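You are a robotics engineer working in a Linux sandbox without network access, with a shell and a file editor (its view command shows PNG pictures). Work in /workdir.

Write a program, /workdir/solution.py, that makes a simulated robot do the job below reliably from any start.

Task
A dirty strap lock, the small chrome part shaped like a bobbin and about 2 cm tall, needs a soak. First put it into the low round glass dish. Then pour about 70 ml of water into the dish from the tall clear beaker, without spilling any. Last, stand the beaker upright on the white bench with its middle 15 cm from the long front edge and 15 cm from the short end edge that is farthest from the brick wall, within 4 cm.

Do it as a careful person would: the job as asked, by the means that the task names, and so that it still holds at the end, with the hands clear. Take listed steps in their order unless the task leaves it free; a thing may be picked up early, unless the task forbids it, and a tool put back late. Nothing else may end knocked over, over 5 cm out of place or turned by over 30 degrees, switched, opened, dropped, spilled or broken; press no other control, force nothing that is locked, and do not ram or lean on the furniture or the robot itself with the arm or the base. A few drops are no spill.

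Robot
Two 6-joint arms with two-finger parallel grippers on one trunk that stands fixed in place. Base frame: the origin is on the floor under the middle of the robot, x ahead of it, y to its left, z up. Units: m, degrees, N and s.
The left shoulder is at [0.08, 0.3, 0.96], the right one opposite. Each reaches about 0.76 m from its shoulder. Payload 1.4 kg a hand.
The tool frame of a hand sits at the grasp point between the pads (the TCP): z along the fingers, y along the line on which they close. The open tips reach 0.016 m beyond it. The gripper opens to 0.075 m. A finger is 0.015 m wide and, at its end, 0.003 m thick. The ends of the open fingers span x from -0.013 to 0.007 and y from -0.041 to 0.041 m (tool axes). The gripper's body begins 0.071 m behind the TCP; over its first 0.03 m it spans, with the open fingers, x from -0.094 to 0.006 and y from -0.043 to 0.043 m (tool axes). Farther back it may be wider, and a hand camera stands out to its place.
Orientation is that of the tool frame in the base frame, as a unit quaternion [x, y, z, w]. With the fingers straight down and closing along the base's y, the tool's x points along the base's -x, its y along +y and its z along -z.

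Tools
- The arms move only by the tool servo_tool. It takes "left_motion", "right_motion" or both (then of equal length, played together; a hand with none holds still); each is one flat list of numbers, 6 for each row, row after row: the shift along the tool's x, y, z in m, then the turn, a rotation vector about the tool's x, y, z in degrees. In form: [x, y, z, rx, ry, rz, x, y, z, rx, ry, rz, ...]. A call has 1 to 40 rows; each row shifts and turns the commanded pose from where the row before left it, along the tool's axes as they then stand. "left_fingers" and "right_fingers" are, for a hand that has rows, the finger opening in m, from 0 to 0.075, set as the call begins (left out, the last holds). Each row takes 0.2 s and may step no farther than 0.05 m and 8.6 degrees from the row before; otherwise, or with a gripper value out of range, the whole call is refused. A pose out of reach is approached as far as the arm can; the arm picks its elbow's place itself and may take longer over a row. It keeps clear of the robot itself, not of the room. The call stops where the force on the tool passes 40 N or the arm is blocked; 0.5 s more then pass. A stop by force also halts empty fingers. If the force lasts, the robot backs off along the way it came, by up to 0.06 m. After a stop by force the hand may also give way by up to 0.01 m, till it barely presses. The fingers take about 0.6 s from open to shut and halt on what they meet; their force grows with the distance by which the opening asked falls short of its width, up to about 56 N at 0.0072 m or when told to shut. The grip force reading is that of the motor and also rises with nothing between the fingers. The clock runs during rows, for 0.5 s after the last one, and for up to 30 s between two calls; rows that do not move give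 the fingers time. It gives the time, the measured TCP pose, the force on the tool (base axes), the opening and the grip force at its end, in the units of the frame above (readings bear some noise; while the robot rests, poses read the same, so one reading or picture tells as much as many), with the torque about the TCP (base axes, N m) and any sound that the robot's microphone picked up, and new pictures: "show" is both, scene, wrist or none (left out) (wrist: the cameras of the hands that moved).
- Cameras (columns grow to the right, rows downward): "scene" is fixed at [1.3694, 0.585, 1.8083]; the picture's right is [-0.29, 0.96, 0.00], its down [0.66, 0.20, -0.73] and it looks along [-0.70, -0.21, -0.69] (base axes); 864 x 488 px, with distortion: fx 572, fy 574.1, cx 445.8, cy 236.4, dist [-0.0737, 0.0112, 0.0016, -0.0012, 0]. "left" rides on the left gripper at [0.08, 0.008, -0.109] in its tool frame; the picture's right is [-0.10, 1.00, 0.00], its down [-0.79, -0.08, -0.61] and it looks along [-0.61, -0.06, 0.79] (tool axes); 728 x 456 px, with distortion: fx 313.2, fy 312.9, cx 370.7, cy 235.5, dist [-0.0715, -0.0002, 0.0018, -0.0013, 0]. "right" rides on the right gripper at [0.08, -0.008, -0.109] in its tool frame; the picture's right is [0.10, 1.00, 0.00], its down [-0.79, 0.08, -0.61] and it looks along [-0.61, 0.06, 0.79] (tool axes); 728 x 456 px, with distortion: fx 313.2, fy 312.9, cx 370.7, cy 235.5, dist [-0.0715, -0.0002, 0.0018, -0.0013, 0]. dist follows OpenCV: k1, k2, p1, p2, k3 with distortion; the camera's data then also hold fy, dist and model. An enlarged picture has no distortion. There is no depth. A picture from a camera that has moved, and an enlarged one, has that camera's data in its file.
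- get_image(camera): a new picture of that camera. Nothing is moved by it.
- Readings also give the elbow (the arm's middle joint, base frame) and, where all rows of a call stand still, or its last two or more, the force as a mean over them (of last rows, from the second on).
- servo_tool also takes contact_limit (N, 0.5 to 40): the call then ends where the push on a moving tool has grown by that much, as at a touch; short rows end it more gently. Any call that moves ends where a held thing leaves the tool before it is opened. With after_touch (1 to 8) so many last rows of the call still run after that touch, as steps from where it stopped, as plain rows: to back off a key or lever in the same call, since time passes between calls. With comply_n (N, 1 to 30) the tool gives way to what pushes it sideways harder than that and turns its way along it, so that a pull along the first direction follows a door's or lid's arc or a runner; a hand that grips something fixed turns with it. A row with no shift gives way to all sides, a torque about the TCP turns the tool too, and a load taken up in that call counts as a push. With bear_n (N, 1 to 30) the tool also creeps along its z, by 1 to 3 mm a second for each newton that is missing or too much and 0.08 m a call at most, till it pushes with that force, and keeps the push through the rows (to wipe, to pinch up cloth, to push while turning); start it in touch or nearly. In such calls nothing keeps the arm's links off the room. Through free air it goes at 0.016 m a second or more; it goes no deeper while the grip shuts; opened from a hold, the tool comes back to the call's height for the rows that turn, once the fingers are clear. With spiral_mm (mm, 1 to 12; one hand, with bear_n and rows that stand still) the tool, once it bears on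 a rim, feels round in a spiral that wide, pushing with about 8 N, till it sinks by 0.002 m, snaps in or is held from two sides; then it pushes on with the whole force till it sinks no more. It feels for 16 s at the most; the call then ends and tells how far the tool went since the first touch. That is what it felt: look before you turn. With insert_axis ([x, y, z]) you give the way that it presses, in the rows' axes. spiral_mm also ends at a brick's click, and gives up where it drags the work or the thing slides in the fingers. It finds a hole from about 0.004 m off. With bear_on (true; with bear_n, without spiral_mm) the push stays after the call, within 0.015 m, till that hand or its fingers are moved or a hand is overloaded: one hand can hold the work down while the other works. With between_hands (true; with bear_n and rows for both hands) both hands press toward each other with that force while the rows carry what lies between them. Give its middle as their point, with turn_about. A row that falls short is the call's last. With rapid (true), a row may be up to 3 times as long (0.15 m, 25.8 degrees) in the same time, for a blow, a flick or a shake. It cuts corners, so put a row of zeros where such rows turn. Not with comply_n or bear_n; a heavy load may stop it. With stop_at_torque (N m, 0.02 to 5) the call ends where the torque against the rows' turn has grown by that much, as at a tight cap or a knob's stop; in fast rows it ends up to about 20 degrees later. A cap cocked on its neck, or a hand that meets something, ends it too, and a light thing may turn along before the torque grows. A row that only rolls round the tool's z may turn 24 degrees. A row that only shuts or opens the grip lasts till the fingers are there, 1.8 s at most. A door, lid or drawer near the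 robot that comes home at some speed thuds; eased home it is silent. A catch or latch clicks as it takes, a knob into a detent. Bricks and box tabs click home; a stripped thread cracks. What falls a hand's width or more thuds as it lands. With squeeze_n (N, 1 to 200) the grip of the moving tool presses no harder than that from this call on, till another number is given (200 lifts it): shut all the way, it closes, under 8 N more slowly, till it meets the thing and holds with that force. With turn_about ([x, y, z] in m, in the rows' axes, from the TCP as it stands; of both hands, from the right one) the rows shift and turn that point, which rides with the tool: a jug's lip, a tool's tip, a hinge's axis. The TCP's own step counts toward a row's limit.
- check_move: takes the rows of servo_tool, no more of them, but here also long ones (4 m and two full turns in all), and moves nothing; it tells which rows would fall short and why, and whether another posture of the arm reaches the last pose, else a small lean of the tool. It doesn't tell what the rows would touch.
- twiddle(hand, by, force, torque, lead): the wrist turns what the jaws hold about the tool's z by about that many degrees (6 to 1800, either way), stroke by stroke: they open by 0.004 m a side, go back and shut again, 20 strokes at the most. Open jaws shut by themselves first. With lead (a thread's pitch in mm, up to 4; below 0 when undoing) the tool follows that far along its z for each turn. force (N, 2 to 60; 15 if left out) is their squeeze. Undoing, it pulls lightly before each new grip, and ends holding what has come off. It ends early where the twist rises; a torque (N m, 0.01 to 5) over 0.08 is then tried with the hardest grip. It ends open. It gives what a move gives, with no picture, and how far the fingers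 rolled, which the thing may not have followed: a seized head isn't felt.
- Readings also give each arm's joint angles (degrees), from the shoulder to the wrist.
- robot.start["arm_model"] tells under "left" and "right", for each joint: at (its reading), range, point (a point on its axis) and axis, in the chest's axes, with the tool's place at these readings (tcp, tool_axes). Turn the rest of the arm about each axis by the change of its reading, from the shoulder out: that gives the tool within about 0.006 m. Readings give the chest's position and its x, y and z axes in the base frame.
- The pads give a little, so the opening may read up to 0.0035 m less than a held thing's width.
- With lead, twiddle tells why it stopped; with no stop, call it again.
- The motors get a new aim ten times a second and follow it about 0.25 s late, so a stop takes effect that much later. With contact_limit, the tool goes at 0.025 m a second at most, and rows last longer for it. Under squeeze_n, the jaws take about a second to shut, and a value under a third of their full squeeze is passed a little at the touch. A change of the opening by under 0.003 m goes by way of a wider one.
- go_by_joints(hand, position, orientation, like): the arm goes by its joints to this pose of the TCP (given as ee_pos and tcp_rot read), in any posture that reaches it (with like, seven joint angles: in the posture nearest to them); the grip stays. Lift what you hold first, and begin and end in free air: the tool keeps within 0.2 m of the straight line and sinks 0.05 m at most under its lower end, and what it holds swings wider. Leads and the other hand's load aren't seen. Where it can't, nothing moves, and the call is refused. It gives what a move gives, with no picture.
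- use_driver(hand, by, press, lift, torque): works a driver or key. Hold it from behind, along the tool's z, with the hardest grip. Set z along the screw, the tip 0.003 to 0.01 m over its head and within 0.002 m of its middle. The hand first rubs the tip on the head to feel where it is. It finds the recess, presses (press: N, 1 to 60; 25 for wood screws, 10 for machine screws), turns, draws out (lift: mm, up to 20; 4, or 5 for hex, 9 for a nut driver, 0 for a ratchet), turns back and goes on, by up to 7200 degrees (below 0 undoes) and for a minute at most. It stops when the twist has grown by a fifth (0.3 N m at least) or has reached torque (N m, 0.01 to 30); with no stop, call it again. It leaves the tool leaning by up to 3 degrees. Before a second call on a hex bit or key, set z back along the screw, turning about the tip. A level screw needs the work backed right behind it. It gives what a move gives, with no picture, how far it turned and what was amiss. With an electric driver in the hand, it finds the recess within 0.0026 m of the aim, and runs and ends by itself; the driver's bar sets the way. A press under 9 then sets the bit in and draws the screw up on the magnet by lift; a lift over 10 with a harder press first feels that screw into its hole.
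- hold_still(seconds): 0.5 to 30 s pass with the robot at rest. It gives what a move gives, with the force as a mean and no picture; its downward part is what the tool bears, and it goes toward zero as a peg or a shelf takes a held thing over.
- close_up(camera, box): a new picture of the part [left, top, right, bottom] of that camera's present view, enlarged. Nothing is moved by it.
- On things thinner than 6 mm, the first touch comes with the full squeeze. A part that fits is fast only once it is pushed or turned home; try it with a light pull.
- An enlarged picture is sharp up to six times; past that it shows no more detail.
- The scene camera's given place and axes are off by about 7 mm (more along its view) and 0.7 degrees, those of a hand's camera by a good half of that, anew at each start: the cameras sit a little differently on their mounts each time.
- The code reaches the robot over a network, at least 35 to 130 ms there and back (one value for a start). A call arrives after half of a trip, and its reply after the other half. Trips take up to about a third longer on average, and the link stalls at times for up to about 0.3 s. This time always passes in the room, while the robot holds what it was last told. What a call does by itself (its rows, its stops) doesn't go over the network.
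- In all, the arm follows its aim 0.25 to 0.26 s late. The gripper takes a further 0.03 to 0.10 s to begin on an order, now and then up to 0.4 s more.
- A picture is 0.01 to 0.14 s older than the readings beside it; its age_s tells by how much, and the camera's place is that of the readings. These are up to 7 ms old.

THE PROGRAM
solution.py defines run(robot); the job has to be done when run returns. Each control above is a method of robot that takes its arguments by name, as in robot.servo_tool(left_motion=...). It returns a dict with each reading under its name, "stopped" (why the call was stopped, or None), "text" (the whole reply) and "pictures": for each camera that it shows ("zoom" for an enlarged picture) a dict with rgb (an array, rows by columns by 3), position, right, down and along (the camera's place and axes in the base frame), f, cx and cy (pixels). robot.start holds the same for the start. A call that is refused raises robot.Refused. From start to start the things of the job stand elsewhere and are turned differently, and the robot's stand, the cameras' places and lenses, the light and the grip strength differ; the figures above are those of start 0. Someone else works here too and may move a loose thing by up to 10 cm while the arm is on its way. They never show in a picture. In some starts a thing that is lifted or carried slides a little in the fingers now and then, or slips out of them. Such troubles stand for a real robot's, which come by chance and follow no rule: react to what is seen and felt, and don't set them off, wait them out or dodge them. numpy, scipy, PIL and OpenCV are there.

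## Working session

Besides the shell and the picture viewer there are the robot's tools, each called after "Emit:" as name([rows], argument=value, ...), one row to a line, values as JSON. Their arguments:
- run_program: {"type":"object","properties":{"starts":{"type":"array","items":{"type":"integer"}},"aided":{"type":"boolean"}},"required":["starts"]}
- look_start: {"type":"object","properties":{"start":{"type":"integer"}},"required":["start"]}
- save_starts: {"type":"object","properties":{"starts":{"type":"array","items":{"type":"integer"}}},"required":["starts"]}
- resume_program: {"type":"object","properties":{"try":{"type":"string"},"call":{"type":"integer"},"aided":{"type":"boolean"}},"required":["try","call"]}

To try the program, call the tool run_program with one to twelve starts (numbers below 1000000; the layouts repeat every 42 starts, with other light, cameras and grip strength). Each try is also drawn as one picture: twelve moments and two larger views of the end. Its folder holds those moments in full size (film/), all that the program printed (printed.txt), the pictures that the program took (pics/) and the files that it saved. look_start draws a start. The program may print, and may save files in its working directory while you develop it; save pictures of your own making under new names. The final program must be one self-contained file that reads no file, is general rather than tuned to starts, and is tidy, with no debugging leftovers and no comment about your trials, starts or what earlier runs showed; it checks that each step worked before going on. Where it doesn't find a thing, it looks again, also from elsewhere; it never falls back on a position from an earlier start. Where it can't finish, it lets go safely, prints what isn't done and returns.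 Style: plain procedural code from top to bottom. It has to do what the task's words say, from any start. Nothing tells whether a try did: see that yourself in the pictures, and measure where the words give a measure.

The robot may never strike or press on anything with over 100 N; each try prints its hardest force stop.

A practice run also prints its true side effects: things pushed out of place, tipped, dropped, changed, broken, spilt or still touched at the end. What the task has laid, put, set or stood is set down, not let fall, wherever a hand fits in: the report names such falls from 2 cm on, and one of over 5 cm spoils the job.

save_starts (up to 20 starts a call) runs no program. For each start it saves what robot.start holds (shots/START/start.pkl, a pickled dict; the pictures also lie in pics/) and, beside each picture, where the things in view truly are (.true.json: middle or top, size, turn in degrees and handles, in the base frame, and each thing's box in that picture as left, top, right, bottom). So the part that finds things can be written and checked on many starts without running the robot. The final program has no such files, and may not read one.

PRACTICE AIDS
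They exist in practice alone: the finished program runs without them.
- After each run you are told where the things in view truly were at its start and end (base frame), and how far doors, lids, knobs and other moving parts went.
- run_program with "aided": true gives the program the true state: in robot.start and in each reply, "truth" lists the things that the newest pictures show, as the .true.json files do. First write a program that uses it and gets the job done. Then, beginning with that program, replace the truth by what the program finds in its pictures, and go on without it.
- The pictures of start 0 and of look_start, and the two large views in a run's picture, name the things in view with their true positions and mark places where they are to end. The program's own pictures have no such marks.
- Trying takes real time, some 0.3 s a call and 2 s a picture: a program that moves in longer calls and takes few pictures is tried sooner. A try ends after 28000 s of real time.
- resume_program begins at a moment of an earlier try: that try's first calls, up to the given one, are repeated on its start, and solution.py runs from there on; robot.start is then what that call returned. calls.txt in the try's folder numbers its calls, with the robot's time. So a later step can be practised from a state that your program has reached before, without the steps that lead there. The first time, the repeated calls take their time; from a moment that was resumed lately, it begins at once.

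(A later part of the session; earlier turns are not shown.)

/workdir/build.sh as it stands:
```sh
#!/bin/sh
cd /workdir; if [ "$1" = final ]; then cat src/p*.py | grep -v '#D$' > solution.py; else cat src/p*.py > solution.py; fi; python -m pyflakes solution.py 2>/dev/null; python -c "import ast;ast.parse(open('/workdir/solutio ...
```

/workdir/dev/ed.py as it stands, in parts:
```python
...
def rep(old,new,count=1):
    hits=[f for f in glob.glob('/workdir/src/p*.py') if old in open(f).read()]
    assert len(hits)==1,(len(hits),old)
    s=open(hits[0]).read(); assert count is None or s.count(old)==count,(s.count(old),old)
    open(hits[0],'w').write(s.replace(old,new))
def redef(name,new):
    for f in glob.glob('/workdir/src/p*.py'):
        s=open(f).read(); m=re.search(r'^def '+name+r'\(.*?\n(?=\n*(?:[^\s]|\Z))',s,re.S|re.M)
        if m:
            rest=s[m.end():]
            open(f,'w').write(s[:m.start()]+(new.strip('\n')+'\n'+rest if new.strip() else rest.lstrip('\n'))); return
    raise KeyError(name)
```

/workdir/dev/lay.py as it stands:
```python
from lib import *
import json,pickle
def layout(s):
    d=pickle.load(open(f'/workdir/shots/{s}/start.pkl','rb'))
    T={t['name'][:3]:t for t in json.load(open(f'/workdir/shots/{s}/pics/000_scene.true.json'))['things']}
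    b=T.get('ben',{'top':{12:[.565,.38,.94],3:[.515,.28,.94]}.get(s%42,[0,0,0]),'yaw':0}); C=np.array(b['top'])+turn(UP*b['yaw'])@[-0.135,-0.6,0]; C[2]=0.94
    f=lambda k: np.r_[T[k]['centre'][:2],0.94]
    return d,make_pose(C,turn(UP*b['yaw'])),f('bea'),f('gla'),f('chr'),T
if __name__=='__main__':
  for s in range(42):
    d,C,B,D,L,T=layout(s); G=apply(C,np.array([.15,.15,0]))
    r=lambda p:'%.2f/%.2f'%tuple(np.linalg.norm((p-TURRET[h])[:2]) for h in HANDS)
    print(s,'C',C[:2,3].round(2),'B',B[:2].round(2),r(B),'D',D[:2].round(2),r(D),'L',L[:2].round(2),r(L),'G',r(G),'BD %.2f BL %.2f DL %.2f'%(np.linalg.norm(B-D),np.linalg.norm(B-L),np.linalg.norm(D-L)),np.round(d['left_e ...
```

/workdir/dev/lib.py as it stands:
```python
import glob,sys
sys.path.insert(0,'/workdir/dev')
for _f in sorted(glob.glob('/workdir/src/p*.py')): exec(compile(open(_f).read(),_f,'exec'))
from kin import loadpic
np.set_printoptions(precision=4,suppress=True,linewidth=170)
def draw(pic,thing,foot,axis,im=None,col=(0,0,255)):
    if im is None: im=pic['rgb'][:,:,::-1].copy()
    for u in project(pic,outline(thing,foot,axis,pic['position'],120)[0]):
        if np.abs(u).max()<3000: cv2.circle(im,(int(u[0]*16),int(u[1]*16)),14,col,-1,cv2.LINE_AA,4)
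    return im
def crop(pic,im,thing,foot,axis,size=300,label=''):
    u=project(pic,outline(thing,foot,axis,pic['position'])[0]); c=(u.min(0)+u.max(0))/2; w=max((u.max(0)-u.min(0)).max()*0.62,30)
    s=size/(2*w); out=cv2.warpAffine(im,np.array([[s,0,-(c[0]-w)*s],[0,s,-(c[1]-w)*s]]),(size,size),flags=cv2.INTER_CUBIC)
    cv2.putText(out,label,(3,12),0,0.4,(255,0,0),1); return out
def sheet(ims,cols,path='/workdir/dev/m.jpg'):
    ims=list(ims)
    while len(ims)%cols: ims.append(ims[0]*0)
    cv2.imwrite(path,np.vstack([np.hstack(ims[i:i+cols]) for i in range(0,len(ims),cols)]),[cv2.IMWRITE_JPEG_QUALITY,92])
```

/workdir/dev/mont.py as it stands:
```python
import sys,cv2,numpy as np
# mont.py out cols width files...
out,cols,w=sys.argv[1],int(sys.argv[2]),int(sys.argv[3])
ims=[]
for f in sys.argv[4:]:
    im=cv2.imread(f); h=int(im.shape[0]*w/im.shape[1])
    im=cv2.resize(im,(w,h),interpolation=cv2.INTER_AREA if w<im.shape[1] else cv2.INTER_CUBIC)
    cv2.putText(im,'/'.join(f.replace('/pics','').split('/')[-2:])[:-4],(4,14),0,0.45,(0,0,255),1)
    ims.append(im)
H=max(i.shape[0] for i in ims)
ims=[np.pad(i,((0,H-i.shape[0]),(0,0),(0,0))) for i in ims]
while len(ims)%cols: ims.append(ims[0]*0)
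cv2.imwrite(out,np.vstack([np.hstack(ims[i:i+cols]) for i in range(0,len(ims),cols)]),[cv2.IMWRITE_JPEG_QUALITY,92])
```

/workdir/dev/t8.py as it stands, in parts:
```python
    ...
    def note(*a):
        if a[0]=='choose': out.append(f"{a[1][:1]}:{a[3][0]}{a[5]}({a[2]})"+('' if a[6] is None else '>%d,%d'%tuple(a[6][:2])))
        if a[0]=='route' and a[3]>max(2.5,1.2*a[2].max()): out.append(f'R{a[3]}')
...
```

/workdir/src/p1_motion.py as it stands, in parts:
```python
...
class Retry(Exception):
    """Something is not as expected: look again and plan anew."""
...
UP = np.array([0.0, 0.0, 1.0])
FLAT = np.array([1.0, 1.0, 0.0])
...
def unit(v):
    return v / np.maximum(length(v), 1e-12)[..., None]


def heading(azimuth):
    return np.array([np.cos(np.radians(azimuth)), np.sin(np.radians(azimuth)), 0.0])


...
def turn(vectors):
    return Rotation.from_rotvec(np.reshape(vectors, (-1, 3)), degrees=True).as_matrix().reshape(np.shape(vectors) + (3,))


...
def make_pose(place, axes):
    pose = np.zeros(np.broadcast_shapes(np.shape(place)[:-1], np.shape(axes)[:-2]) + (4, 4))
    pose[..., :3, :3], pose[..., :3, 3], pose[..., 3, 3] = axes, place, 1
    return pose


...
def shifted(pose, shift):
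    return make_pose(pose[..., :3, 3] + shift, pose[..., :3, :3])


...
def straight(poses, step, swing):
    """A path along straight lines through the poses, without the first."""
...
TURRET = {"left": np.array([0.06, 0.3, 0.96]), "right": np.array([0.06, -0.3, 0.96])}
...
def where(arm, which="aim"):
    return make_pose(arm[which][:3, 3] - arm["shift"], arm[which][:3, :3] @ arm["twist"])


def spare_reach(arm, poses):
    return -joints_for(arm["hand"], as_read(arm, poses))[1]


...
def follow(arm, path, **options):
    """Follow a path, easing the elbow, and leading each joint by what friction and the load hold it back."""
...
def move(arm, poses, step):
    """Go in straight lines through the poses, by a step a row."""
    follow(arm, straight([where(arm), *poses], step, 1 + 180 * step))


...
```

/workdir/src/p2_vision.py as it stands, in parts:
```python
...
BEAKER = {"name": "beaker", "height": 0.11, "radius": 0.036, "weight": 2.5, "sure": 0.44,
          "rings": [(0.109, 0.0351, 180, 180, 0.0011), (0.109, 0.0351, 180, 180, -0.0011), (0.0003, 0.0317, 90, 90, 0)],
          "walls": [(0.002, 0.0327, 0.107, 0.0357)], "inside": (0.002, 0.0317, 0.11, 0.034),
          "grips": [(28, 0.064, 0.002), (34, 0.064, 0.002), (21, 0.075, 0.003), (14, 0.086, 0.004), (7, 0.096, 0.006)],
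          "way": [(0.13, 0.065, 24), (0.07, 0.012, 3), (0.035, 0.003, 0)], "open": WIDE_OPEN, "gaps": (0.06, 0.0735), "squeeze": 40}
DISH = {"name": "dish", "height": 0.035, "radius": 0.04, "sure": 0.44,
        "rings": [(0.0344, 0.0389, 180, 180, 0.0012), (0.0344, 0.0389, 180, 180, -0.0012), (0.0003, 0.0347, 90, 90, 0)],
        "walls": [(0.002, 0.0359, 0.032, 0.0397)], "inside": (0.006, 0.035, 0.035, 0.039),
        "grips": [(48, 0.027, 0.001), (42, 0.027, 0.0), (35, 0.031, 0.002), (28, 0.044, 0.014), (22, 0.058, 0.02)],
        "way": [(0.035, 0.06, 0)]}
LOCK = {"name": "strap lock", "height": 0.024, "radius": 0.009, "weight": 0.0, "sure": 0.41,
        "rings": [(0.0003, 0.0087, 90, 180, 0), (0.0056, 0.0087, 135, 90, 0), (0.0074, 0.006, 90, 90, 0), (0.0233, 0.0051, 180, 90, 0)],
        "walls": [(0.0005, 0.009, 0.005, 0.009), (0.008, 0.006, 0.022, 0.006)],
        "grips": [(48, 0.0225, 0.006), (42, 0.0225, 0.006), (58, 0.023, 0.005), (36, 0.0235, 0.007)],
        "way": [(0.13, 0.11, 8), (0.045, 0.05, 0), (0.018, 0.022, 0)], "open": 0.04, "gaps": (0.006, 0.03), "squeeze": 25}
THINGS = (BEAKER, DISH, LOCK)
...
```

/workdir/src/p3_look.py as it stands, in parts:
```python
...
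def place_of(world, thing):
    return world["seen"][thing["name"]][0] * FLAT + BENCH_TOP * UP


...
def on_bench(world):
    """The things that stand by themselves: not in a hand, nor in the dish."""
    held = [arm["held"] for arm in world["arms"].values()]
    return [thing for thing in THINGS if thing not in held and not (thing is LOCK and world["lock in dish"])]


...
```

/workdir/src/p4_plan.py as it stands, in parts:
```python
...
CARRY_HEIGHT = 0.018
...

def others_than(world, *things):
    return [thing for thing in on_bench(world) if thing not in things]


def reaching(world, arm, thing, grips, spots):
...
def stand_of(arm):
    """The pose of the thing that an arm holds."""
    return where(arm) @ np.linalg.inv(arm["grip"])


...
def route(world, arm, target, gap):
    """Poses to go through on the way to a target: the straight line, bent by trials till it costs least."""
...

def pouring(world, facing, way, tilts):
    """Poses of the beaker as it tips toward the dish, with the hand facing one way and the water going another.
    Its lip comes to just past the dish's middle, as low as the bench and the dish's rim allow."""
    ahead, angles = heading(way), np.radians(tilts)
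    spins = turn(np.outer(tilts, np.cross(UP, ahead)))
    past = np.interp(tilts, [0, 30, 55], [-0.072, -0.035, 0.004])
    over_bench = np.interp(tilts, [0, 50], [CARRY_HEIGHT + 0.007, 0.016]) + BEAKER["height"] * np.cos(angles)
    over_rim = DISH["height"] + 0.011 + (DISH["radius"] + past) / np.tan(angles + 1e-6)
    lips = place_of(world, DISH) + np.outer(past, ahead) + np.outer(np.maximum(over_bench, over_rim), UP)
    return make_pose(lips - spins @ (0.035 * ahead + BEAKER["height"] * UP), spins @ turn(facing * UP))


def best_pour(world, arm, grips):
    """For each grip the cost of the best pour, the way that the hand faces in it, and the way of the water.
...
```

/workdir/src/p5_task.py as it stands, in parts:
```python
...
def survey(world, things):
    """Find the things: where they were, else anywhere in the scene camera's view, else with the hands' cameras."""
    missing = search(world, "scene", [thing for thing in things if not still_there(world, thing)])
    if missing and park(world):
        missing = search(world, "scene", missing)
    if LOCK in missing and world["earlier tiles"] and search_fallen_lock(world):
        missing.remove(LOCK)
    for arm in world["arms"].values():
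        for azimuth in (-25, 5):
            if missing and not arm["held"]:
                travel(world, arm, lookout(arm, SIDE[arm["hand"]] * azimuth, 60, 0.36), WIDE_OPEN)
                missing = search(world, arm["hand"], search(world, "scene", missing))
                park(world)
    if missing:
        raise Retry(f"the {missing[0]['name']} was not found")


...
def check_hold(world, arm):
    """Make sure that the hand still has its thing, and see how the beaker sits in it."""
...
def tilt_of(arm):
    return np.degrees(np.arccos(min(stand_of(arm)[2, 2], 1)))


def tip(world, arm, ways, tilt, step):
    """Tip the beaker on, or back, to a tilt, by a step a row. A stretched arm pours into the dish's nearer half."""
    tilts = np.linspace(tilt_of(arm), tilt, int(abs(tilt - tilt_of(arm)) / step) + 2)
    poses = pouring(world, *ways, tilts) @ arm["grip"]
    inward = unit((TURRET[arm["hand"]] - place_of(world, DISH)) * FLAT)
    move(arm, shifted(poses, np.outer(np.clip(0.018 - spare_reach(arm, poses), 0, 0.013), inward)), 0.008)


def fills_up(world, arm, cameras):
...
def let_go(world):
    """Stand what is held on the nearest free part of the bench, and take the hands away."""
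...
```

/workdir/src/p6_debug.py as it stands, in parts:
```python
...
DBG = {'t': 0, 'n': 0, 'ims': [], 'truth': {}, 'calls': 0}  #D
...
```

```bash
cd /workdir; cat src/p3_look.py; ls dev runs; cat dev/ed.py dev/show.py dev/raw.py
```

```text
# ---------------------------------------------------------------- the hands' shapes and cameras
# In tool axes, with a finger's y counted outward from its pad. A ball is x, y, z and radius.

FINGER_BALLS = np.array([[0.001, 0.002, 0.011, 0.004], [-0.001, 0.003, -0.005, 0.006], [-0.003, 0.006, -0.025, 0.009],
                         [-0.005, 0.011, -0.045, 0.012], [-0.006, 0.011, -0.062, 0.014], [-0.022, 0.003, -0.013, 0.007],
                         [-0.045, 0.006, -0.04, 0.01], [-0.085, 0.01, -0.065, 0.015], [-0.045, 0.008, -0.065, 0.018]])
BODY_BALLS = np.array([[-0.044, 0, -0.11, 0.045], [-0.044, 0, -0.17, 0.04], [-0.044, 0, -0.24, 0.045],
                       [-0.005, 0, -0.08, 0.014], [0.02, 0, -0.12, 0.012], [0.05, 0, -0.12, 0.012], [0.087, 0, -0.12, 0.018]])
FINGER_EDGES = np.array([[[0.005, 0.0054, 0.004], [0.005, 0.0079, -0.01]], [[0.005, 0.0114, -0.019], [0.005, 0.0239, -0.049]],
                         [[-0.012, 0.0, 0.003], [-0.055, 0.0, -0.0477]]])
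FINGER_CORNERS = np.array([[0.005, 0, 0.015], [0.005, 0.004, 0.015], [-0.005, 0, 0.013], [0.005, 0.024, -0.049],
                           [0.005, 0.024, -0.068], [0.005, 0, -0.068], [-0.075, 0, -0.068]])
PALM_CORNERS = np.array([[x, y, z] for x in (0.005, -0.09) for y in (-0.06, 0.06) for z in (-0.065, -0.105)])
WRIST_CORNERS = np.array([[x, y, z] for x in (-0.008, -0.08) for y in (-0.036, 0.036) for z in (-0.1, -0.26)])


def both_fingers(points, gap):
    left = points.copy()
    left[..., 1] += gap / 2
    right = left.copy()
    right[..., 1] *= -1
    return np.concatenate([left, right])


def hand_balls(gap):
    return np.concatenate([both_fingers(FINGER_BALLS, gap), BODY_BALLS])


def carried(picture, pose):
    """The picture with its camera's place and axes put through a pose."""
    axes = {key: pose[:3, :3] @ picture[key] for key in ("right", "down", "along")}
    return {**picture, **axes, "position": apply(pose, np.array(picture["position"]))}


def hand_lens(arm, picture):
    """A hand's camera in tool axes, moved on its mount till the fingers' edges lie where it sees them."""
    lens = carried(picture, np.linalg.inv(arm["read"]))
    edges = both_fingers(FINGER_EDGES, arm["gap"])
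    points = np.linspace(edges[:, 0], edges[:, 1], 15).reshape(-1, 3)
    keys = edge_keys(lens, points, np.tile(unit(edges[:, 1] - edges[:, 0]), (15, 1)))
    field, offset = edge_field(lens), np.zeros(3)
    for sigma, reach in ((2.5, 0.013), (0.5, 0.002)):
        trials = offset + np.stack(np.meshgrid(*[np.linspace(-reach, reach, 19)] * 3), -1).reshape(-1, 3)
        offset = trials[agreement(blurred(field, sigma), project(lens, points + trials[:, None]), keys).argmax()]
    note('mount', offset * 1000)  #D
    return {**lens, "position": lens["position"] - offset}


def camera_now(world, camera):
    if camera == "scene":
        return world["scene"]
    return carried(world["arms"][camera]["lens"], where(world["arms"][camera], "read"))


def hidden_parts(world, camera, picture, middle):
    """The pixels in which the camera's own hand shows, or a hand or its load stands before a point."""
    hidden = np.zeros(picture["rgb"].shape[:2], np.uint8)
    for hand, arm in world["arms"].items():
        parts = [*np.split(both_fingers(FINGER_CORNERS, arm["gap"]), 2), PALM_CORNERS, WRIST_CORNERS]
        if arm["held"] is BEAKER and camera != hand:
            parts.append(apply(np.linalg.inv(arm["grip"]), skin_of(BEAKER)))
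        for part in parts:
            corners = apply(where(arm, "read"), part)
            ahead = ((corners - picture["position"]) @ picture["along"]).min() > 0.01
            if ahead and (camera == hand or (middle - corners.mean(0)) @ picture["along"] > 0.012):
                hull = cv2.convexHull(project(picture, corners).astype(np.int32))
                cv2.fillConvexPoly(hidden, hull, 1)
                cv2.polylines(hidden, [hull], True, 1, 5)
    return hidden > 0


def look(world, camera, middle, radius):
    """A new picture of a ball-shaped region, as much enlarged as it allows."""
    lens = camera_now(world, camera)
    size = np.array(lens["rgb"].shape[1::-1])
    pixels = project(lens, middle + radius * np.array([lens["right"], lens["down"], -lens["right"], -lens["down"]]))
    half = size / 2 * np.clip((np.ptp(pixels, axis=0) / size).max(), 1 / 6, 1)
    centre = np.clip((pixels.min(0) + pixels.max(0)) / 2, half, size - half)
    box = [int(round(v)) for v in (*(centre - half), *(centre + half))]
    reply = world["robot"].close_up(camera=camera, box=box)
    keep_truth(reply)  #D
    picture = {**reply["pictures"]["zoom"], **{key: lens[key] for key in ("position", "right", "down", "along")}}
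    return {**picture, "hidden": hidden_parts(world, camera, picture, middle)}


def view_room(world, arm, pose, points):
    """By how much the scene camera's lines of sight to the points pass clear of an arm in this pose."""
    hinges = arm_chain(arm["hand"], joints_for(arm["hand"], as_read(arm, pose[None]))[0])[1][0] - arm["shift"]
    links = np.linspace(hinges[1:3], hinges[2:4], 8).reshape(-1, 3)
    hand = hand_balls(arm["gap"])
    centres = np.concatenate([links, apply(pose, hand[:, :3])]) - points[:, None]
    radii = np.concatenate([np.full(len(links), 0.05), hand[:, 3]])
    rays = unit(world["scene"]["position"] - points)[:, None]
    nearest = np.maximum((centres * rays).sum(-1, keepdims=True), 0) * rays
    return (length(centres - nearest) - radii).min(-1)


# ---------------------------------------------------------------- keeping track of the things
# world["seen"] holds the middle and the axis of each thing that is on the bench.

def seek(world, camera, thing, guess, axes, reach, lean=None, lenient=False):
    """Look closely for a thing near a guess of its middle. Gives the sighting, or None."""
    picture = look(world, camera, guess, reach + np.hypot(thing["radius"], thing["height"] / 2))
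    depth = 0.03 if camera == "scene" else 1.3 * reach
    score, foot, axis = fit(picture, thing, guess, axes, reach, depth, lean or (1 if camera == "scene" else 6))
    middle = middle_of(thing, foot, axis)
    least = (LYING_SURE if thing is LOCK and axis[2] < 0.5 else thing["sure"]) * (0.8 if lenient else 1)
    aside = length(np.cross(middle - guess, unit(middle - picture["position"])))
    seen = score > least and aside < 1.2 * reach + 0.003 and (thing is not LOCK or is_chrome(picture, middle))
    log_fit(world, camera, thing, picture, guess, score, seen, foot, axis, axes, reach, depth, lean)  #D
    return {"score": score, "middle": middle, "axis": axis, "picture": picture} if seen else None


def spot(world, camera, thing, guesses, reach, lying=False, lenient=False):
    """Note where a thing rests on the bench, if it is found near one of the guesses."""
    sightings = []
    for guess in guesses:
        found = seek(world, camera, thing, guess, LYING_AXES if lying else [UP], reach, 12 if lying else None, lenient)
        if found:
            sightings.append(found)
            if found["score"] > thing["sure"] + 0.12:
                break
    if sightings:
        found = max(sightings, key=lambda one: one["score"])
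        height = BENCH_TOP + (LYING_HEIGHT if lying else thing["height"] / 2)
        middle = on_level(found["picture"], found["middle"], height) if camera == "scene" else found["middle"]
        world["seen"][thing["name"]] = (middle * FLAT + height * UP, found["axis"] if lying else UP)
    return bool(sightings)


def bench_grid(world, inward, along):
    return apply(world["bench"], np.array([[x, y, 0] for x in inward for y in along]))


def bench_tiles(world, camera):
    """Pictures that cover the front part of the bench, each with its share of spots."""
    shares = [bench_grid(world, (0.05, 0.13, 0.21, 0.29), along + np.array([-0.08, 0, 0.08])) for along in (0.15, 0.39, 0.63, 0.87)]
    return [(look(world, camera, cells.mean(0) + 0.03 * UP, 0.2), cells)
            for cells in shares if in_view(camera_now(world, camera), cells).any()]


def search(world, camera, things):
    """Go over the bench with one camera, for things that stand upright. Gives those that it didn't find."""
    tiles, missing = bench_tiles(world, camera) if things else [], []
    for thing in things:
        guesses = apart([guess for picture, cells in tiles for guess in likely_places(picture, thing, cells)], 8)
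        note('guesses', thing['name'], [(round(float(s), 2), m[:2].round(2).tolist()) for s, m in guesses])  #D
        if not spot(world, camera, thing, [middle for _, middle in guesses], 0.015 if camera == "scene" else 0.05):
            missing.append(thing)
    return missing


def search_fallen_lock(world):
    """Look for the strap lock, also on its side, where the bench shows a small change since it was last seen."""
    guesses = []
    for (earlier, _), (picture, cells) in zip(world["earlier tiles"], bench_tiles(world, "scene")):
        scale = pixels_a_metre(picture, cells.mean(0))
        change = np.log((picture["rgb"] + np.float32(20)) / (earlier["rgb"] + np.float32(20))).mean(2)
        change = np.abs(blurred(change, 0.001 * scale) - blurred(change, 0.005 * scale))
        blobs = blurred(change, 0.006 * scale) - 2 * blurred(change, 0.02 * scale)
        spots = cells.mean(0) + np.mgrid[-0.17:0.17:0.003, -0.14:0.14:0.003, LYING_HEIGHT:1].reshape(3, -1).T
        room = np.min([view_room(world, arm, where(arm), spots) for arm in world["arms"].values()], 0)
        guesses += list(zip(sample(blobs, project(picture, spots)) * (room > 0.015), spots))
    note('blobs', [(round(float(s), 3), m[:2].round(2).tolist()) for s, m in apart(guesses, 4)])  #D
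    return any(score > 0.008 and spot(world, "scene", LOCK, [middle], 0.018, lying)
               for score, middle in apart(guesses, 4) for lying in (False, True))


def place_of(world, thing):
    return world["seen"][thing["name"]][0] * FLAT + BENCH_TOP * UP


def is_lying(world, thing):
    return world["seen"][thing["name"]][1][2] < 0.5


def still_there(world, thing, lenient=False):
    if thing["name"] not in world["seen"]:
        return False
    lying = is_lying(world, thing)
    return spot(world, "scene", thing, world["seen"][thing["name"]][:1], 0.008 if lying else 0.03, lying, lenient)


def on_bench(world):
    """The things that stand by themselves: not in a hand, nor in the dish."""
    held = [arm["held"] for arm in world["arms"].values()]
    return [thing for thing in THINGS if thing not in held and not (thing is LOCK and world["lock in dish"])]


def check_places(world, things):
    """Make sure that the things have stayed where they were, as far as the arms let the scene camera see."""
    for thing in things:
        before = world["seen"][thing["name"]][0]
        if min(view_room(world, arm, where(arm), before[None])[0] for arm in world["arms"].values()) > 0.025:
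            if not still_there(world, thing, lenient=True) or length(world["seen"][thing["name"]][0] - before) > 0.01:
                raise Retry(f"the {thing['name']} is not where it was")


def correct(arm, supposed, true, spin):
    """Revise where a hand is taken to be, given where a point that rides with it truly is, and a turn about that."""
    pose = where(arm, "read")
    arm["shift"] = arm["read"][:3, 3] - true - spin @ (pose[:3, 3] - supposed)
    arm["twist"] = arm["read"][:3, :3].T @ spin @ pose[:3, :3]
    note('  shift', arm['hand'], arm['shift'] * 1000, 'twist', Rotation.from_matrix(arm['twist']).as_rotvec(degrees=True))  #D


def sighted(world, arm, thing, reach):
    """Look for a thing with the hand's camera, and learn from that where the hand truly is."""
    middle, axis = world["seen"][thing["name"]]
    found = seek(world, arm["hand"], thing, middle, [axis], reach, 15 if is_lying(world, thing) else None, reach < 0.04)
    if found:
        correct(arm, found["middle"], middle, np.eye(3) if thing is LOCK else turn(np.degrees(np.cross(found["axis"], UP))))
    return bool(found)


def sight(world, arm, thing, reach):
    if not sighted(world, arm, thing, reach):
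        raise Retry(f"the {arm['hand']} hand doesn't see the {thing['name']} where it was")


def held_beaker(arm):
    """The middle and the axis of the beaker in a hand."""
    stand = where(arm, "read") @ np.linalg.inv(arm["grip"])
    return middle_of(BEAKER, stand[:3, 3], stand[:3, 2]), stand[:3, 2]


def watch_beaker(world, arm, cameras):
    """Learn where a hand truly is from where other cameras see its beaker; each tells most across its view."""
    middle, axis = held_beaker(arm)
    weights, pull, axes = np.diag(1 / np.array([0.008, 0.008, 0.005]) ** 2), np.zeros(3), axis
    for camera in cameras:
        found = seek(world, camera, BEAKER, middle, [axis], 0.022, 3)
        if found:
            view = unit(middle - found["picture"]["position"])
            weight = np.linalg.inv(0.002 ** 2 * np.eye(3) + (0.02 if camera == "scene" else 0.008) ** 2 * np.outer(view, view))
            weights, pull, axes = weights + weight, pull + weight @ (found["middle"] - middle), axes + found["axis"]
    correct(arm, middle, middle + np.linalg.solve(weights, pull), turn(np.degrees(np.cross(axis, unit(axes)))))
    log_pour(world, arm)  #D
dev:
__pycache__
calib.py
ed.py
exp_data.py
exp_play.py
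exp_pour.py
exp_pour2.py
kin.py
lay.py
lib.py
m.jpg
mont.py
queue.txt
raw.py
sheet0.jpg
sheet1.jpg
sheet2.jpg
sheet3.jpg
sheet4.jpg
show.py
src_020
survey.py
t1.py
t10.py
t11.py
t12.py
t13.pkl
t13.py
t14.py
t15.py
t2.py
t3.py
t4.py
t5.py
t6.py
t7.py
t8.py
t9.py

runs:
002_start1
005_start1
006_start1
007_start1
008_start1
009_start16
009_start21
010_start1
011_start16
012_start16
013_start1
013_start10
013_start16
013_start21
014_start21
015_start21
016_start21
017_start21
018_start21
019_start16
019_start2
019_start30
019_start7
020_start13
020_start15
020_start20
020_start22
020_start3
020_start33
020_start5
020_start8
021_start20
022_start35
023_start0
023_start11
023_start12
023_start14
023_start2
023_start20
023_start26
023_start33
023_start4
023_start6
023_start8
023_start9
024_start12
024_start4
024_start9
025_start101
025_start102
025_start103
025_start104
025_start107
025_start108
025_start109
025_start110
025_start111
025_start112
025_start113
025_start99
import glob,re
def rep(old,new,count=1):
    hits=[f for f in glob.glob('/workdir/src/p*.py') if old in open(f).read()]
    assert len(hits)==1,(len(hits),old)
    s=open(hits[0]).read(); assert count is None or s.count(old)==count,(s.count(old),old)
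    open(hits[0],'w').write(s.replace(old,new))
def redef(name,new):
    for f in glob.glob('/workdir/src/p*.py'):
        s=open(f).read(); m=re.search(r'^def '+name+r'\(.*?\n(?=\n*(?:[^\s]|\Z))',s,re.S|re.M)
        if m:
            rest=s[m.end():]
            open(f,'w').write(s[:m.start()]+(new.strip('\n')+'\n'+rest if new.strip() else rest.lstrip('\n'))); return
    raise KeyError(name)
# show.py cols size run:n,n ...   draws saved fits
from lib import *
def loadfit(f):
    d=pickle.load(open(f,'rb')); p=d['picture']; p['rgb']=cv2.imdecode(p['rgb'],1); H,W=p['rgb'].shape[:2]
    p['hidden']=np.unpackbits(p['hidden'])[:H*W].reshape(H,W)>0; d['thing']={t['name']:t for t in THINGS}[d['name']]; return d
def tile(d,size,label):
    p=d['picture']; im=crop(p,p['rgb'][:,:,::-1].copy(),d['thing'],d['foot'],d['axis'],size)
    u=project(p,outline(d['thing'],d['foot'],d['axis'],p['position'])[0]); c=(u.min(0)+u.max(0))/2; w=max(np.ptp(u,axis=0).max()*0.62,30)
    for q in (u[::4]-c+w)*size/(2*w): cv2.circle(im,(int(q[0]*16),int(q[1]*16)),14,(0,0,255),-1,cv2.LINE_AA,4)
    if d['camera']!='scene': im=im[::-1,::-1].copy()
    cv2.putText(im,label,(3,14),0,0.5,(255,0,0),1); return im
if __name__=='__main__':
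    ims=[]
    for a in sys.argv[3:]:
        r,ns=a.split(':')
        for n in ns.split(','):
            d=loadfit(f'/workdir/runs/{r}/fits/{int(n):03d}.pkl'); ims.append(tile(d,int(sys.argv[2]),f"{r[9:]}:{n} {d['score']:.2f}"))
    sheet(ims,int(sys.argv[1]))
# raw.py cols width run:n,n   whole pictures of saved fits
from show import *
ims=[]; W=int(sys.argv[2])
for a in sys.argv[3:]:
    r,ns=a.split(':')
    for n in ns.split(','):
        d=loadfit(f'/workdir/runs/{r}/fits/{int(n):03d}.pkl'); im=cv2.resize(d['picture']['rgb'][:,:,::-1],(W,int(W*0.58)),interpolation=cv2.INTER_AREA)
        if d['camera']!='scene': im=im[::-1,::-1].copy()
        cv2.putText(im,f"{r[9:]}:{n}",(3,14),0,0.5,(0,0,255),1); ims.append(im)
sheet(ims,int(sys.argv[1]))
```

```bash
cd /workdir; python dev/mont.py dev/m.jpg 4 480 runs/025_*/pour.jpg; ls runs/025_*/pour.jpg | wc -l; python dev/mont.py dev/m2.jpg 4 480 runs/025_*/end.jpg; grep -E "TILT|DISH|pour" runs/025_start109/log.txt
```

```text
12
128.9 pour -52.691573335366726 -55.0
139.3 TILT cmd 0.3 est 0.2 lag [-0.2 -0.2  0.8]
146.0 TILT cmd 36.9 est 36.7 lag [-0.3 -0.7  0.9]
150.4 TILT cmd 53.1 est 52.9 lag [-0.7 -1.4 -0.1]
163.4 DISH 35.5 expected 45
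163.4 DISH 43.0 expected 45
163.4 DISH 44.0 expected 45
163.4 TILT cmd 65.0 est 64.6 lag [0.1 1.2 8.8]
171.1 DISH 52.0 expected 54
171.1 DISH 52.0 expected 54
171.1 TILT cmd 66.2 est 65.9 lag [ 1.   0.8 10.4]
176.9 DISH 57.5 expected 61
176.9 DISH 59.0 expected 61
176.9 DISH 59.5 expected 61
176.9 TILT cmd 67.1 est 66.7 lag [ 0.6  0.6 12. ]
184.2 DISH 70.0 expected 65
```

View /workdir/dev/m.jpg

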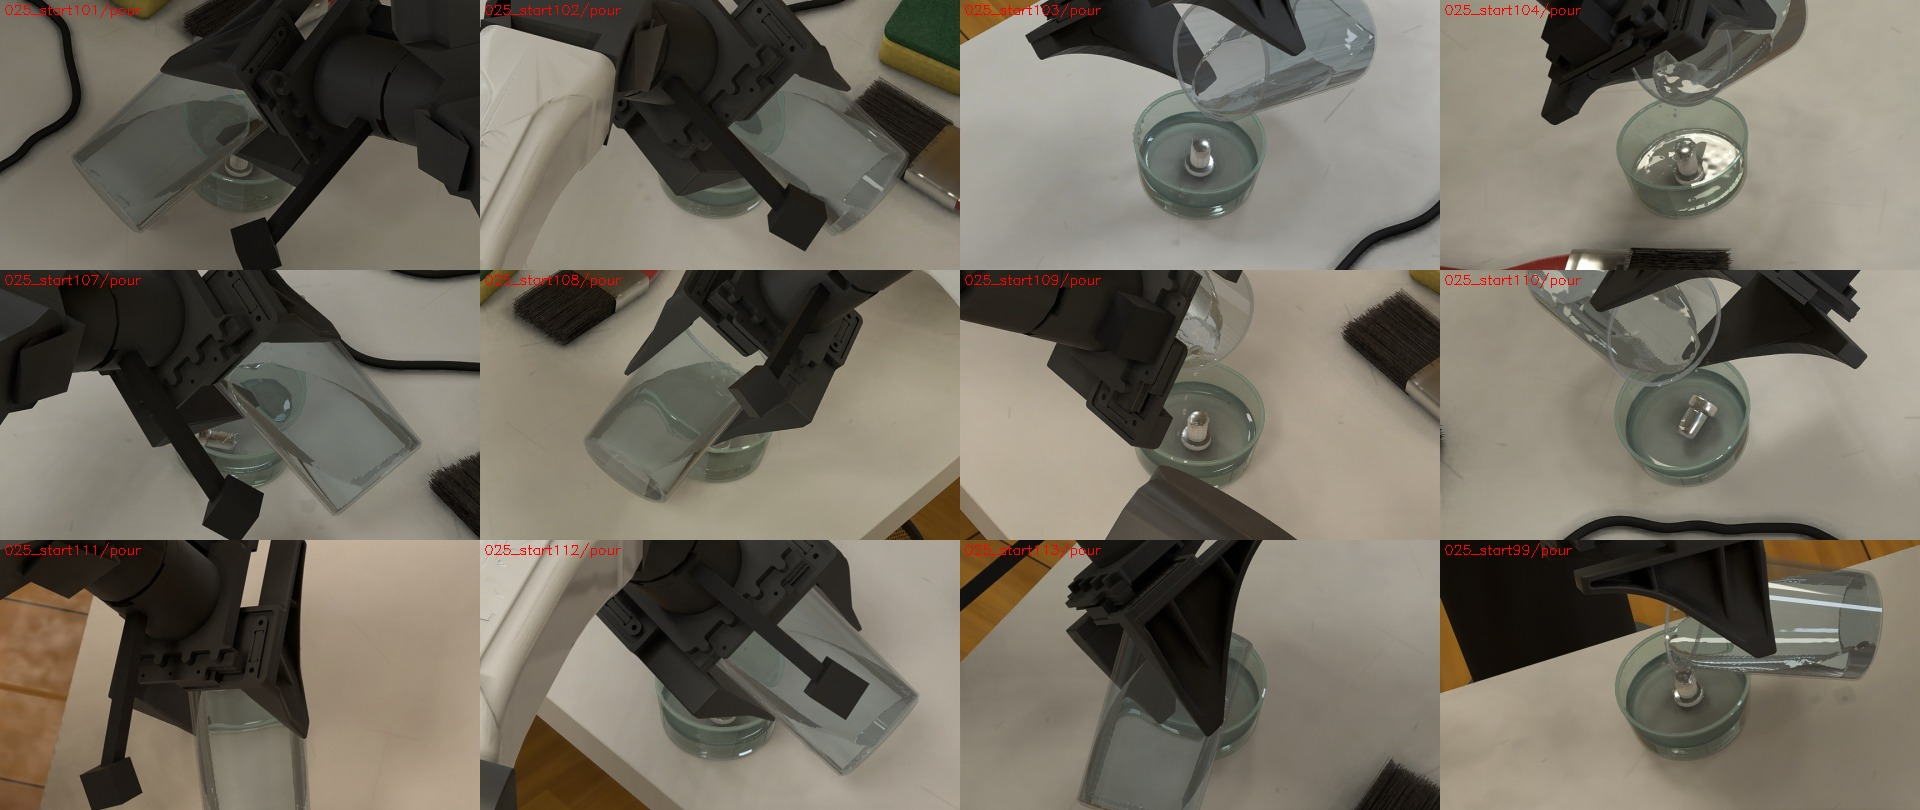

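View /workdir/dev/m2.jpg

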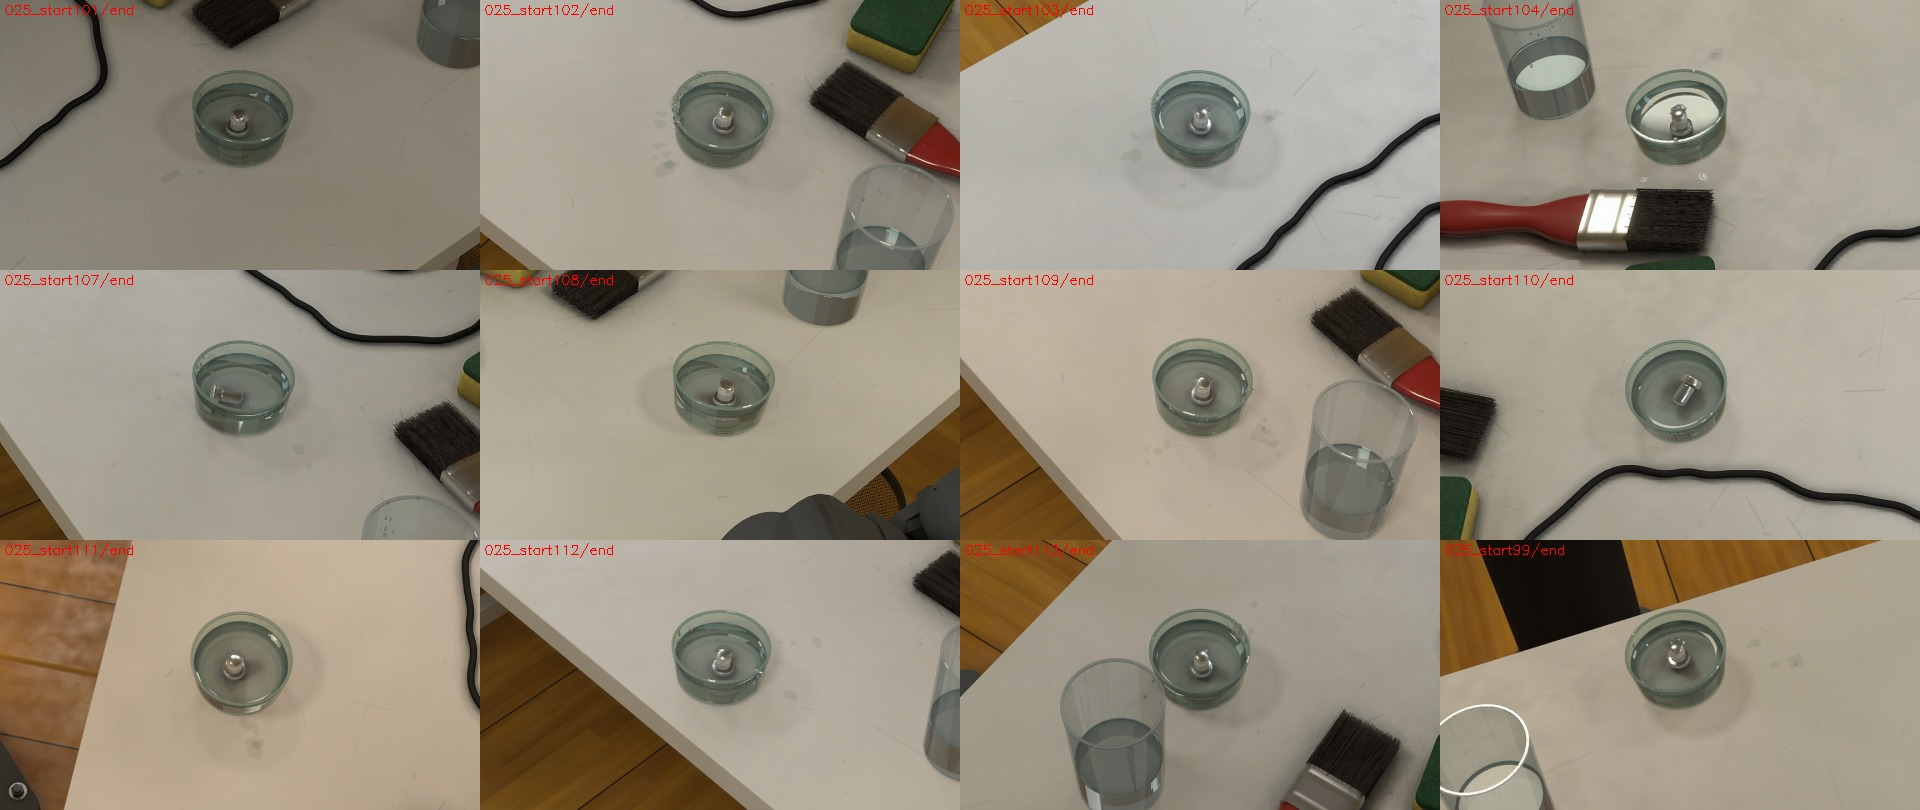

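```bash
cd /workdir/dev; cp -r ../src src_025; cat > e1.py <<'EOF'
from ed import *
redef('pouring','''
def pouring(world, facing, way, tilts):
    """Poses of the beaker as it tips toward the dish, with the hand facing one way and the water going another.
    Its lip comes beside the strap lock in the dish's middle, as low as the bench and the dish's rim allow."""
    ahead, angles = heading(way), np.radians(tilts)
    aim = place_of(world, DISH) + 0.013 * heading(way + np.copysign(90, way - facing))
    spins = turn(np.outer(tilts, np.cross(UP, ahead)))
    past = np.interp(tilts, [0, 30, 55], [-0.072, -0.035, 0.004])
    over_bench = np.interp(tilts, [0, 50], [CARRY_HEIGHT + 0.007, 0.016]) + BEAKER["height"] * np.cos(angles)
    over_rim = DISH["height"] + 0.011 + (DISH["radius"] + past) / np.tan(angles + 1e-6)
    lips = aim + np.outer(past, ahead) + np.outer(np.maximum(over_bench, over_rim), UP)
    return make_pose(lips - spins @ (0.035 * ahead + BEAKER["height"] * UP), spins @ turn(facing * UP))
''')
redef('tip','''
def tip(world, arm, ways, tilt, step):
    """Tip the beaker on, or back, to a tilt, by a step a row. A stretched arm pours into the dish's nearer half."""
    tilts = np.linspace(tilt_of(arm), tilt, int(abs(tilt - tilt_of(arm)) / step) + 2)
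    poses, ahead = pouring(world, *ways, tilts) @ arm["grip"], heading(ways[1])
    inward = ahead * (ahead @ unit((TURRET[arm["hand"]] - place_of(world, DISH)) * FLAT))
    move(arm, shifted(poses, np.outer(np.clip(0.018 - spare_reach(arm, poses), 0, 0.012), inward)), 0.008)
''')
rep('''    if missing:
        raise Retry(f"the {missing[0]['name']} was not found")''','''    if missing:
        let_go(world)
        raise Retry(f"the {missing[0]['name']} was not found")''')
EOF
python e1.py; cd ..; ./build.sh; cd dev; cat t8.py; timeout 550 python t8.py "range(42)" | cut -c1-220
```

```text
1431 solution.py
# offline planning test with true places
import lib
from lay import *
import time
from multiprocessing import Pool
def one(s):
    d,C,B,D,L,T=layout(s); out=[str(s)]; t=time.time()
    def note(*a):
        if a[0]=='choose': out.append(f"{a[1][:1]}:{a[3][0]}{a[5]}({a[2]})"+('' if a[6] is None else '>%d,%d'%tuple(a[6][:2])))
        if a[0]=='route' and a[3]>max(2.5,1.2*a[2].max()): out.append(f'R{a[3]}')
    lib.note=note
    class R: start=d
    w={'scene':carried(d['pictures']['scene'],np.eye(4)),'arms':{h:new_arm(R,h) for h in HANDS},'bench':C,'goal':apply(C,BEAKER_PLACE),'lock in dish':False,'seen':{th['name']:(middle_of(th,p,UP),UP) for th,p in zip(THINGS,(B,D,L))}}
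    def go(a,p,gap=0.075): route(w,a,p,gap); a['aim']=a['read']=p
    for a in w['arms'].values(): a['aim']=a['read']=parking(w,a)
    w['place']=goal_of(w); pa=place_aside(w)
    if length(pa-B)>0.01: out.append('ASIDE %d,%d'%tuple(pa[:2]*100)); w['seen']['beaker']=(middle_of(BEAKER,pa,UP),UP)
    try:
      for th,ec in ((LOCK,dish_cost),(BEAKER,pour_cost),(BEAKER,place_cost)):
        for _ in range(4):
            if holder_of(w) is None:
                a,g,_=choose(w,th,ec); tg=reaching(w,a,th,g[None],place_of(w,th)[None])[1][0,0]
                go(a,backed(tg,*th['way'][0])); a.update(held=th,grip=g,aim=backed(tg,.007,CARRY_HEIGHT))
                n=len(out); a,_,relay=choose(w,th,ec,a); del out[n:]
            else: a,_,relay=choose(w,th,ec,holder_of(w))
            if relay is None and ec is dish_cost:
                c,p=reaching(w,a,DISH,grips_of(DISH),D[None]); out.append('d%d'%DISH['grips'][c.argmin()][0]); go(a,backed(p[c.argmin(),0],*DISH['way'][0]),0.012); a['held']=None; w['lock in dish']=True; go(a,parking(w,a),0.03); break
            if relay is None and ec is pour_cost:
                c,ways=best_pour(w,a,a['grip'][None]); f,wy=ways[0]; out.append('P%.0f,%.0f(%.1f)'%(f-azimuth_of(D-TURRET[a['hand']]),wy-f,c[0])); go(a,pouring(w,f,wy,[0])[0]@a['grip']); break
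            sp=w['goal'] if relay is None else relay
            tg=reaching(w,a,th,a['grip'][None],sp[None])[1][0,0]; go(a,backed(tg,.004,CARRY_HEIGHT),th['open']); a['held']=None; w['seen'][th['name']]=(middle_of(th,sp,UP),UP)
            a['aim']=backed(tg,*th['way'][0]); go(a,parking(w,a))
            if relay is None: break
        out.append('|')
    except (GiveUp,Retry) as e: out.append(str(e))
    return ' '.join(out)+' %.0fs'%(time.time()-t)
with Pool(2) as pool: print('\n'.join(pool.map(one,eval(sys.argv[1]),1)))
0 s:l42(2.7) d35 | b:l28(8.1) P-12,-68(4.7) | b:l28(5.2)>59,15 b:r14(1.8) R4.9 | 3s
1 s:r42(1.2) d48 | b:r21(4.9) P36,40(3.3) R2.7 | b:r21(0.1) | 2s
2 s:l48(4.0) d28 | b:l14(12.2) P-12,-68(8.0) | b:l14(3.7)>54,7 b:r28(0.1) | 3s
3 s:l48(0.8) d48 | b:l21(5.0) P-36,-40(3.0) | b:l21(0.7) R2.8 | 3s
4 s:l48(0.8) d48 | b:l28(2.1) P-36,-40(1.4) | b:l28(0.2) | 3s
5 s:r48(0.8) d48 | b:l28(5.2)>47,15 b:r28(1.9) P24,40(2.3) R3.5 | b:r28(0.0) | 3s
6 s:l48(6.1) d42 | b:l21(5.4) P-24,-55(3.8) | b:l21(0.4) | 3s
7 s:l36(6.6) d42 | b:r21(6.2) P12,68(5.6) | b:r21(0.1) | 3s
8 s:l48(7.5) d22 | b:l28(13.1)>56,15 b:r14(9.7) P12,68(8.4) | b:r14(0.2) | 3s
9 s:r48(1.2) d42 | b:r21(5.7) P24,55(4.6) | b:r21(0.1) | 2s
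10 s:l42(1.2) d48 | b:l28(6.2) P-24,-55(2.7) | b:l28(3.4)>48,15 b:r28(0.2) | 3s
11 s:r48(0.8) d48 | b:l28(5.4)>48,12 b:r28(2.1) P36,40(2.4) | b:r28(0.0) | 3s
12 s:l48(1.3) d42 | b:l28(5.1) P-24,-55(4.3) | b:l28(0.4) | 2s
13 s:r48(0.9) d48 | b:l28(6.2) P-24,-55(2.7) | b:l28(3.3)>48,12 b:r28(0.1) | 3s
14 s:r48(0.8) d48 | b:l28(6.8)>48,12 b:r28(3.4) P24,55(3.6) | b:r28(0.1) | 3s
15 ASIDE 56,42 s:l42(1.0) d48 | b:l21(4.8) P-36,-40(2.5) | b:l21(1.0) R3.0 | 3s
16 s:l48(1.3) d42 | b:l21(5.4) P-24,-55(3.7) | b:l21(0.4) | 2s
17 s:l42(2.4) d35 | b:l21(7.2) P-12,-68(5.0) | b:l21(1.0) | 2s
18 s:r48(1.0) d48 | b:l28(6.6)>51,10 b:r28(3.3) P24,55(3.6) | b:r28(0.0) | 3s
19 s:l48(1.4) d42 | b:l28(7.0) P-24,-55(3.6) | b:l28(3.6)>54,8 b:r28(0.1) | 3s
20 s:r48(0.8) d48 | b:l7(10.0)>57,2 b:r28(3.3) P-36,-40(3.4) | b:r28(0.0) | 3s
21 s:l48(0.8) d48 | b:l21(4.2) P-36,-40(2.5) | b:l21(0.4) | 3s
22 s:l36(7.3) d22 | b:l7(19.1)>63,2 b:r21(6.8) P24,68(5.7) R7.1 | b:r21(0.4) | 3s
23 s:l48(4.3) d22 | b:r14(7.6) P24,68(6.3) | b:r14(0.2) | 3s
24 s:l42(1.6) d48 R3.9 | b:l28(2.0) P-24,-40(1.5) | b:l28(0.0) | 2s
25 s:l48(0.9) d48 | b:l21(5.3) P-24,-55(3.7) | b:l21(0.4) R3.6 | 2s
26 s:l36(7.0) d22 | b:l7(16.3) P-12,-68(11.6) | b:l7(4.2)>54,7 b:r28(0.1) | 3s
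27 s:l48(0.8) d48 | b:r28(2.1) P24,40(2.3) | b:r28(0.0) | 3s
28 s:l48(1.8) d42 | b:l28(5.6)>54,7 b:r28(2.1) P36,40(2.4) | b:r28(0.0) | 3s
29 s:r36(1.9) d48 | b:l28(6.8)>48,13 b:r28(3.3) P24,55(3.6) | b:r28(0.1) | 3s
30 s:l48(1.1) d48 | b:r28(2.2) P36,40(2.3) R2.6 | b:r28(0.0) | 2s
31 s:l42(1.6) d48 | b:l28(5.4)>48,12 b:r28(2.0) P36,40(2.4) | b:r28(0.0) | 3s
32 s:l48(1.9) d35 | b:l21(6.5) P-12,-68(4.8) | b:l21(0.4) | 2s
33 s:r48(3.3) d28 | b:r7(11.8) P12,68(8.5) | b:r7(0.7) | 2s
34 s:l48(1.4) d42 | b:l14(8.5)>54,10 b:r28(3.3) P24,55(3.6) R3.8 | b:r28(0.0) | 3s
35 s:l36(328799.3)>58,-4 no way was found to move the strap lock within the arms' reach 1s
36 s:r36(2.2) d42 | b:l21(7.8)>54,7 b:r28(3.3) P24,55(3.6) | b:r28(0.0) | 3s
37 s:l42(1.8) d48 R3.7 | b:l21(4.1) P-36,-40(2.4) | b:l21(0.4) | 2s
38 s:l48(1.0) d48 | b:l21(4.6) P-36,-40(2.4) | b:l21(0.9) R3.3 | 2s
39 s:l48(1.1) d48 | b:l21(4.5) P-36,-40(2.8) | b:l21(0.4) | 2s
40 s:l48(0.9) d48 | b:l21(4.2) P-36,-40(2.6) | b:l21(0.4) | 2s
41 s:l48(1.9) d42 | b:l21(7.2) P-12,-68(4.9) | b:l21(1.0) | 2s
```

```bash
cd /workdir; grep -n "on_bench" src/*.py | cut -c1-170; grep -n -A4 "def on_bench" dev/src_020/*.py; for r in runs/023_* runs/025_*; do echo $r $(grep -c guesses $r/log.txt); done | tr '\n' ' '
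```

```text
src/p3_look.py:186:def on_bench(world):
src/p4_plan.py:52:    return [thing for thing in on_bench(world) if thing not in things]
src/p4_plan.py:124:    dice, bends, others = np.random.default_rng(0), np.zeros((3, 3)), on_bench(world)
src/p5_task.py:93:    check_places(world, on_bench(world))
src/p5_task.py:160:    check_places(world, on_bench(world))
src/p5_task.py:341:    return BEAKER in on_bench(world) and length(place_of(world, BEAKER) - world["place"]) < 0.022
src/p5_task.py:423:                survey(world, on_bench(world))
dev/src_020/p3_look.py:179:def on_bench(world):
dev/src_020/p3_look.py-180-    """The things that stand by themselves: not in a hand, nor in the dish."""
dev/src_020/p3_look.py-181-    held = [arm["held"] for arm in world["arms"].values()]
dev/src_020/p3_look.py-182-    return [thing for thing in THINGS if thing not in held and not (thing is LOCK and world["lock in dish"])]
dev/src_020/p3_look.py-183-
runs/023_start0 3 runs/023_start11 4 runs/023_start12 3 runs/023_start14 3 runs/023_start2 4 runs/023_start20 3 runs/023_start26 4 runs/023_start33 4 runs/023_start4 3 runs/023_start6 4 runs/023_start8 3 runs/023_start9 3 runs/025_start101 7 runs/025_start102 3 runs/025_start103 3 runs/025_start104 3 runs/025_start107 4 runs/025_start108 3 runs/025_start109 4 runs/025_start110 4 runs/025_start111 3 runs/025_start112 3 runs/025_start113 3 runs/025_start99 3 
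```

```bash
cd /workdir/dev; cat > e1.py <<'EOF'
from ed import *
redef('others_than','''
def others_than(world, *things):
    return [thing for thing in on_bench(world) if thing not in things and thing["name"] in world["seen"]]
''')
rep('np.zeros((3, 3)), on_bench(world)','np.zeros((3, 3)), others_than(world)')
EOF
python e1.py; cd ..; cat > src/p7_hook.py <<'EOF'
_carry, _search = carry, search  #D
def _key(world): return int(abs(world['scene']['position'][0]) * 1e4)  #D
def carry(world, arm, target, checked=True):  #D
    if arm['held'] is LOCK and not DBG.get('dropped'):  #D
        DBG['dropped'] = 1  #D
        path = straight([where(arm), *route(world, arm, target, arm["gap"])], 0.01, 2.5); n = int(len(path) * (0.35, 0.55)[_key(world) % 2])  #D
        follow(arm, path[:n]); note('HOOK drop', stand_of(arm)[:3, 3] * 1000)  #D
        follow(arm, path[n:n + 3], **{arm['hand'] + '_fingers': 0.03}); follow(arm, path[n + 3:n + 5], **{arm['hand'] + '_fingers': 0.0})  #D
        check_hold(world, arm)  #D
    _carry(world, arm, target, checked)  #D
def search(world, camera, things):  #D
    blind = THINGS[_key(world) // 2 % 3]  #D
    if camera == 'scene' and blind in things and blind['name'] not in world['seen']:  #D
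        note('HOOK blind', blind['name']); return _search(world, camera, [t for t in things if t is not blind]) + [blind]  #D
    return _search(world, camera, things)  #D
EOF
./build.sh
```

```text
1446 solution.py
```

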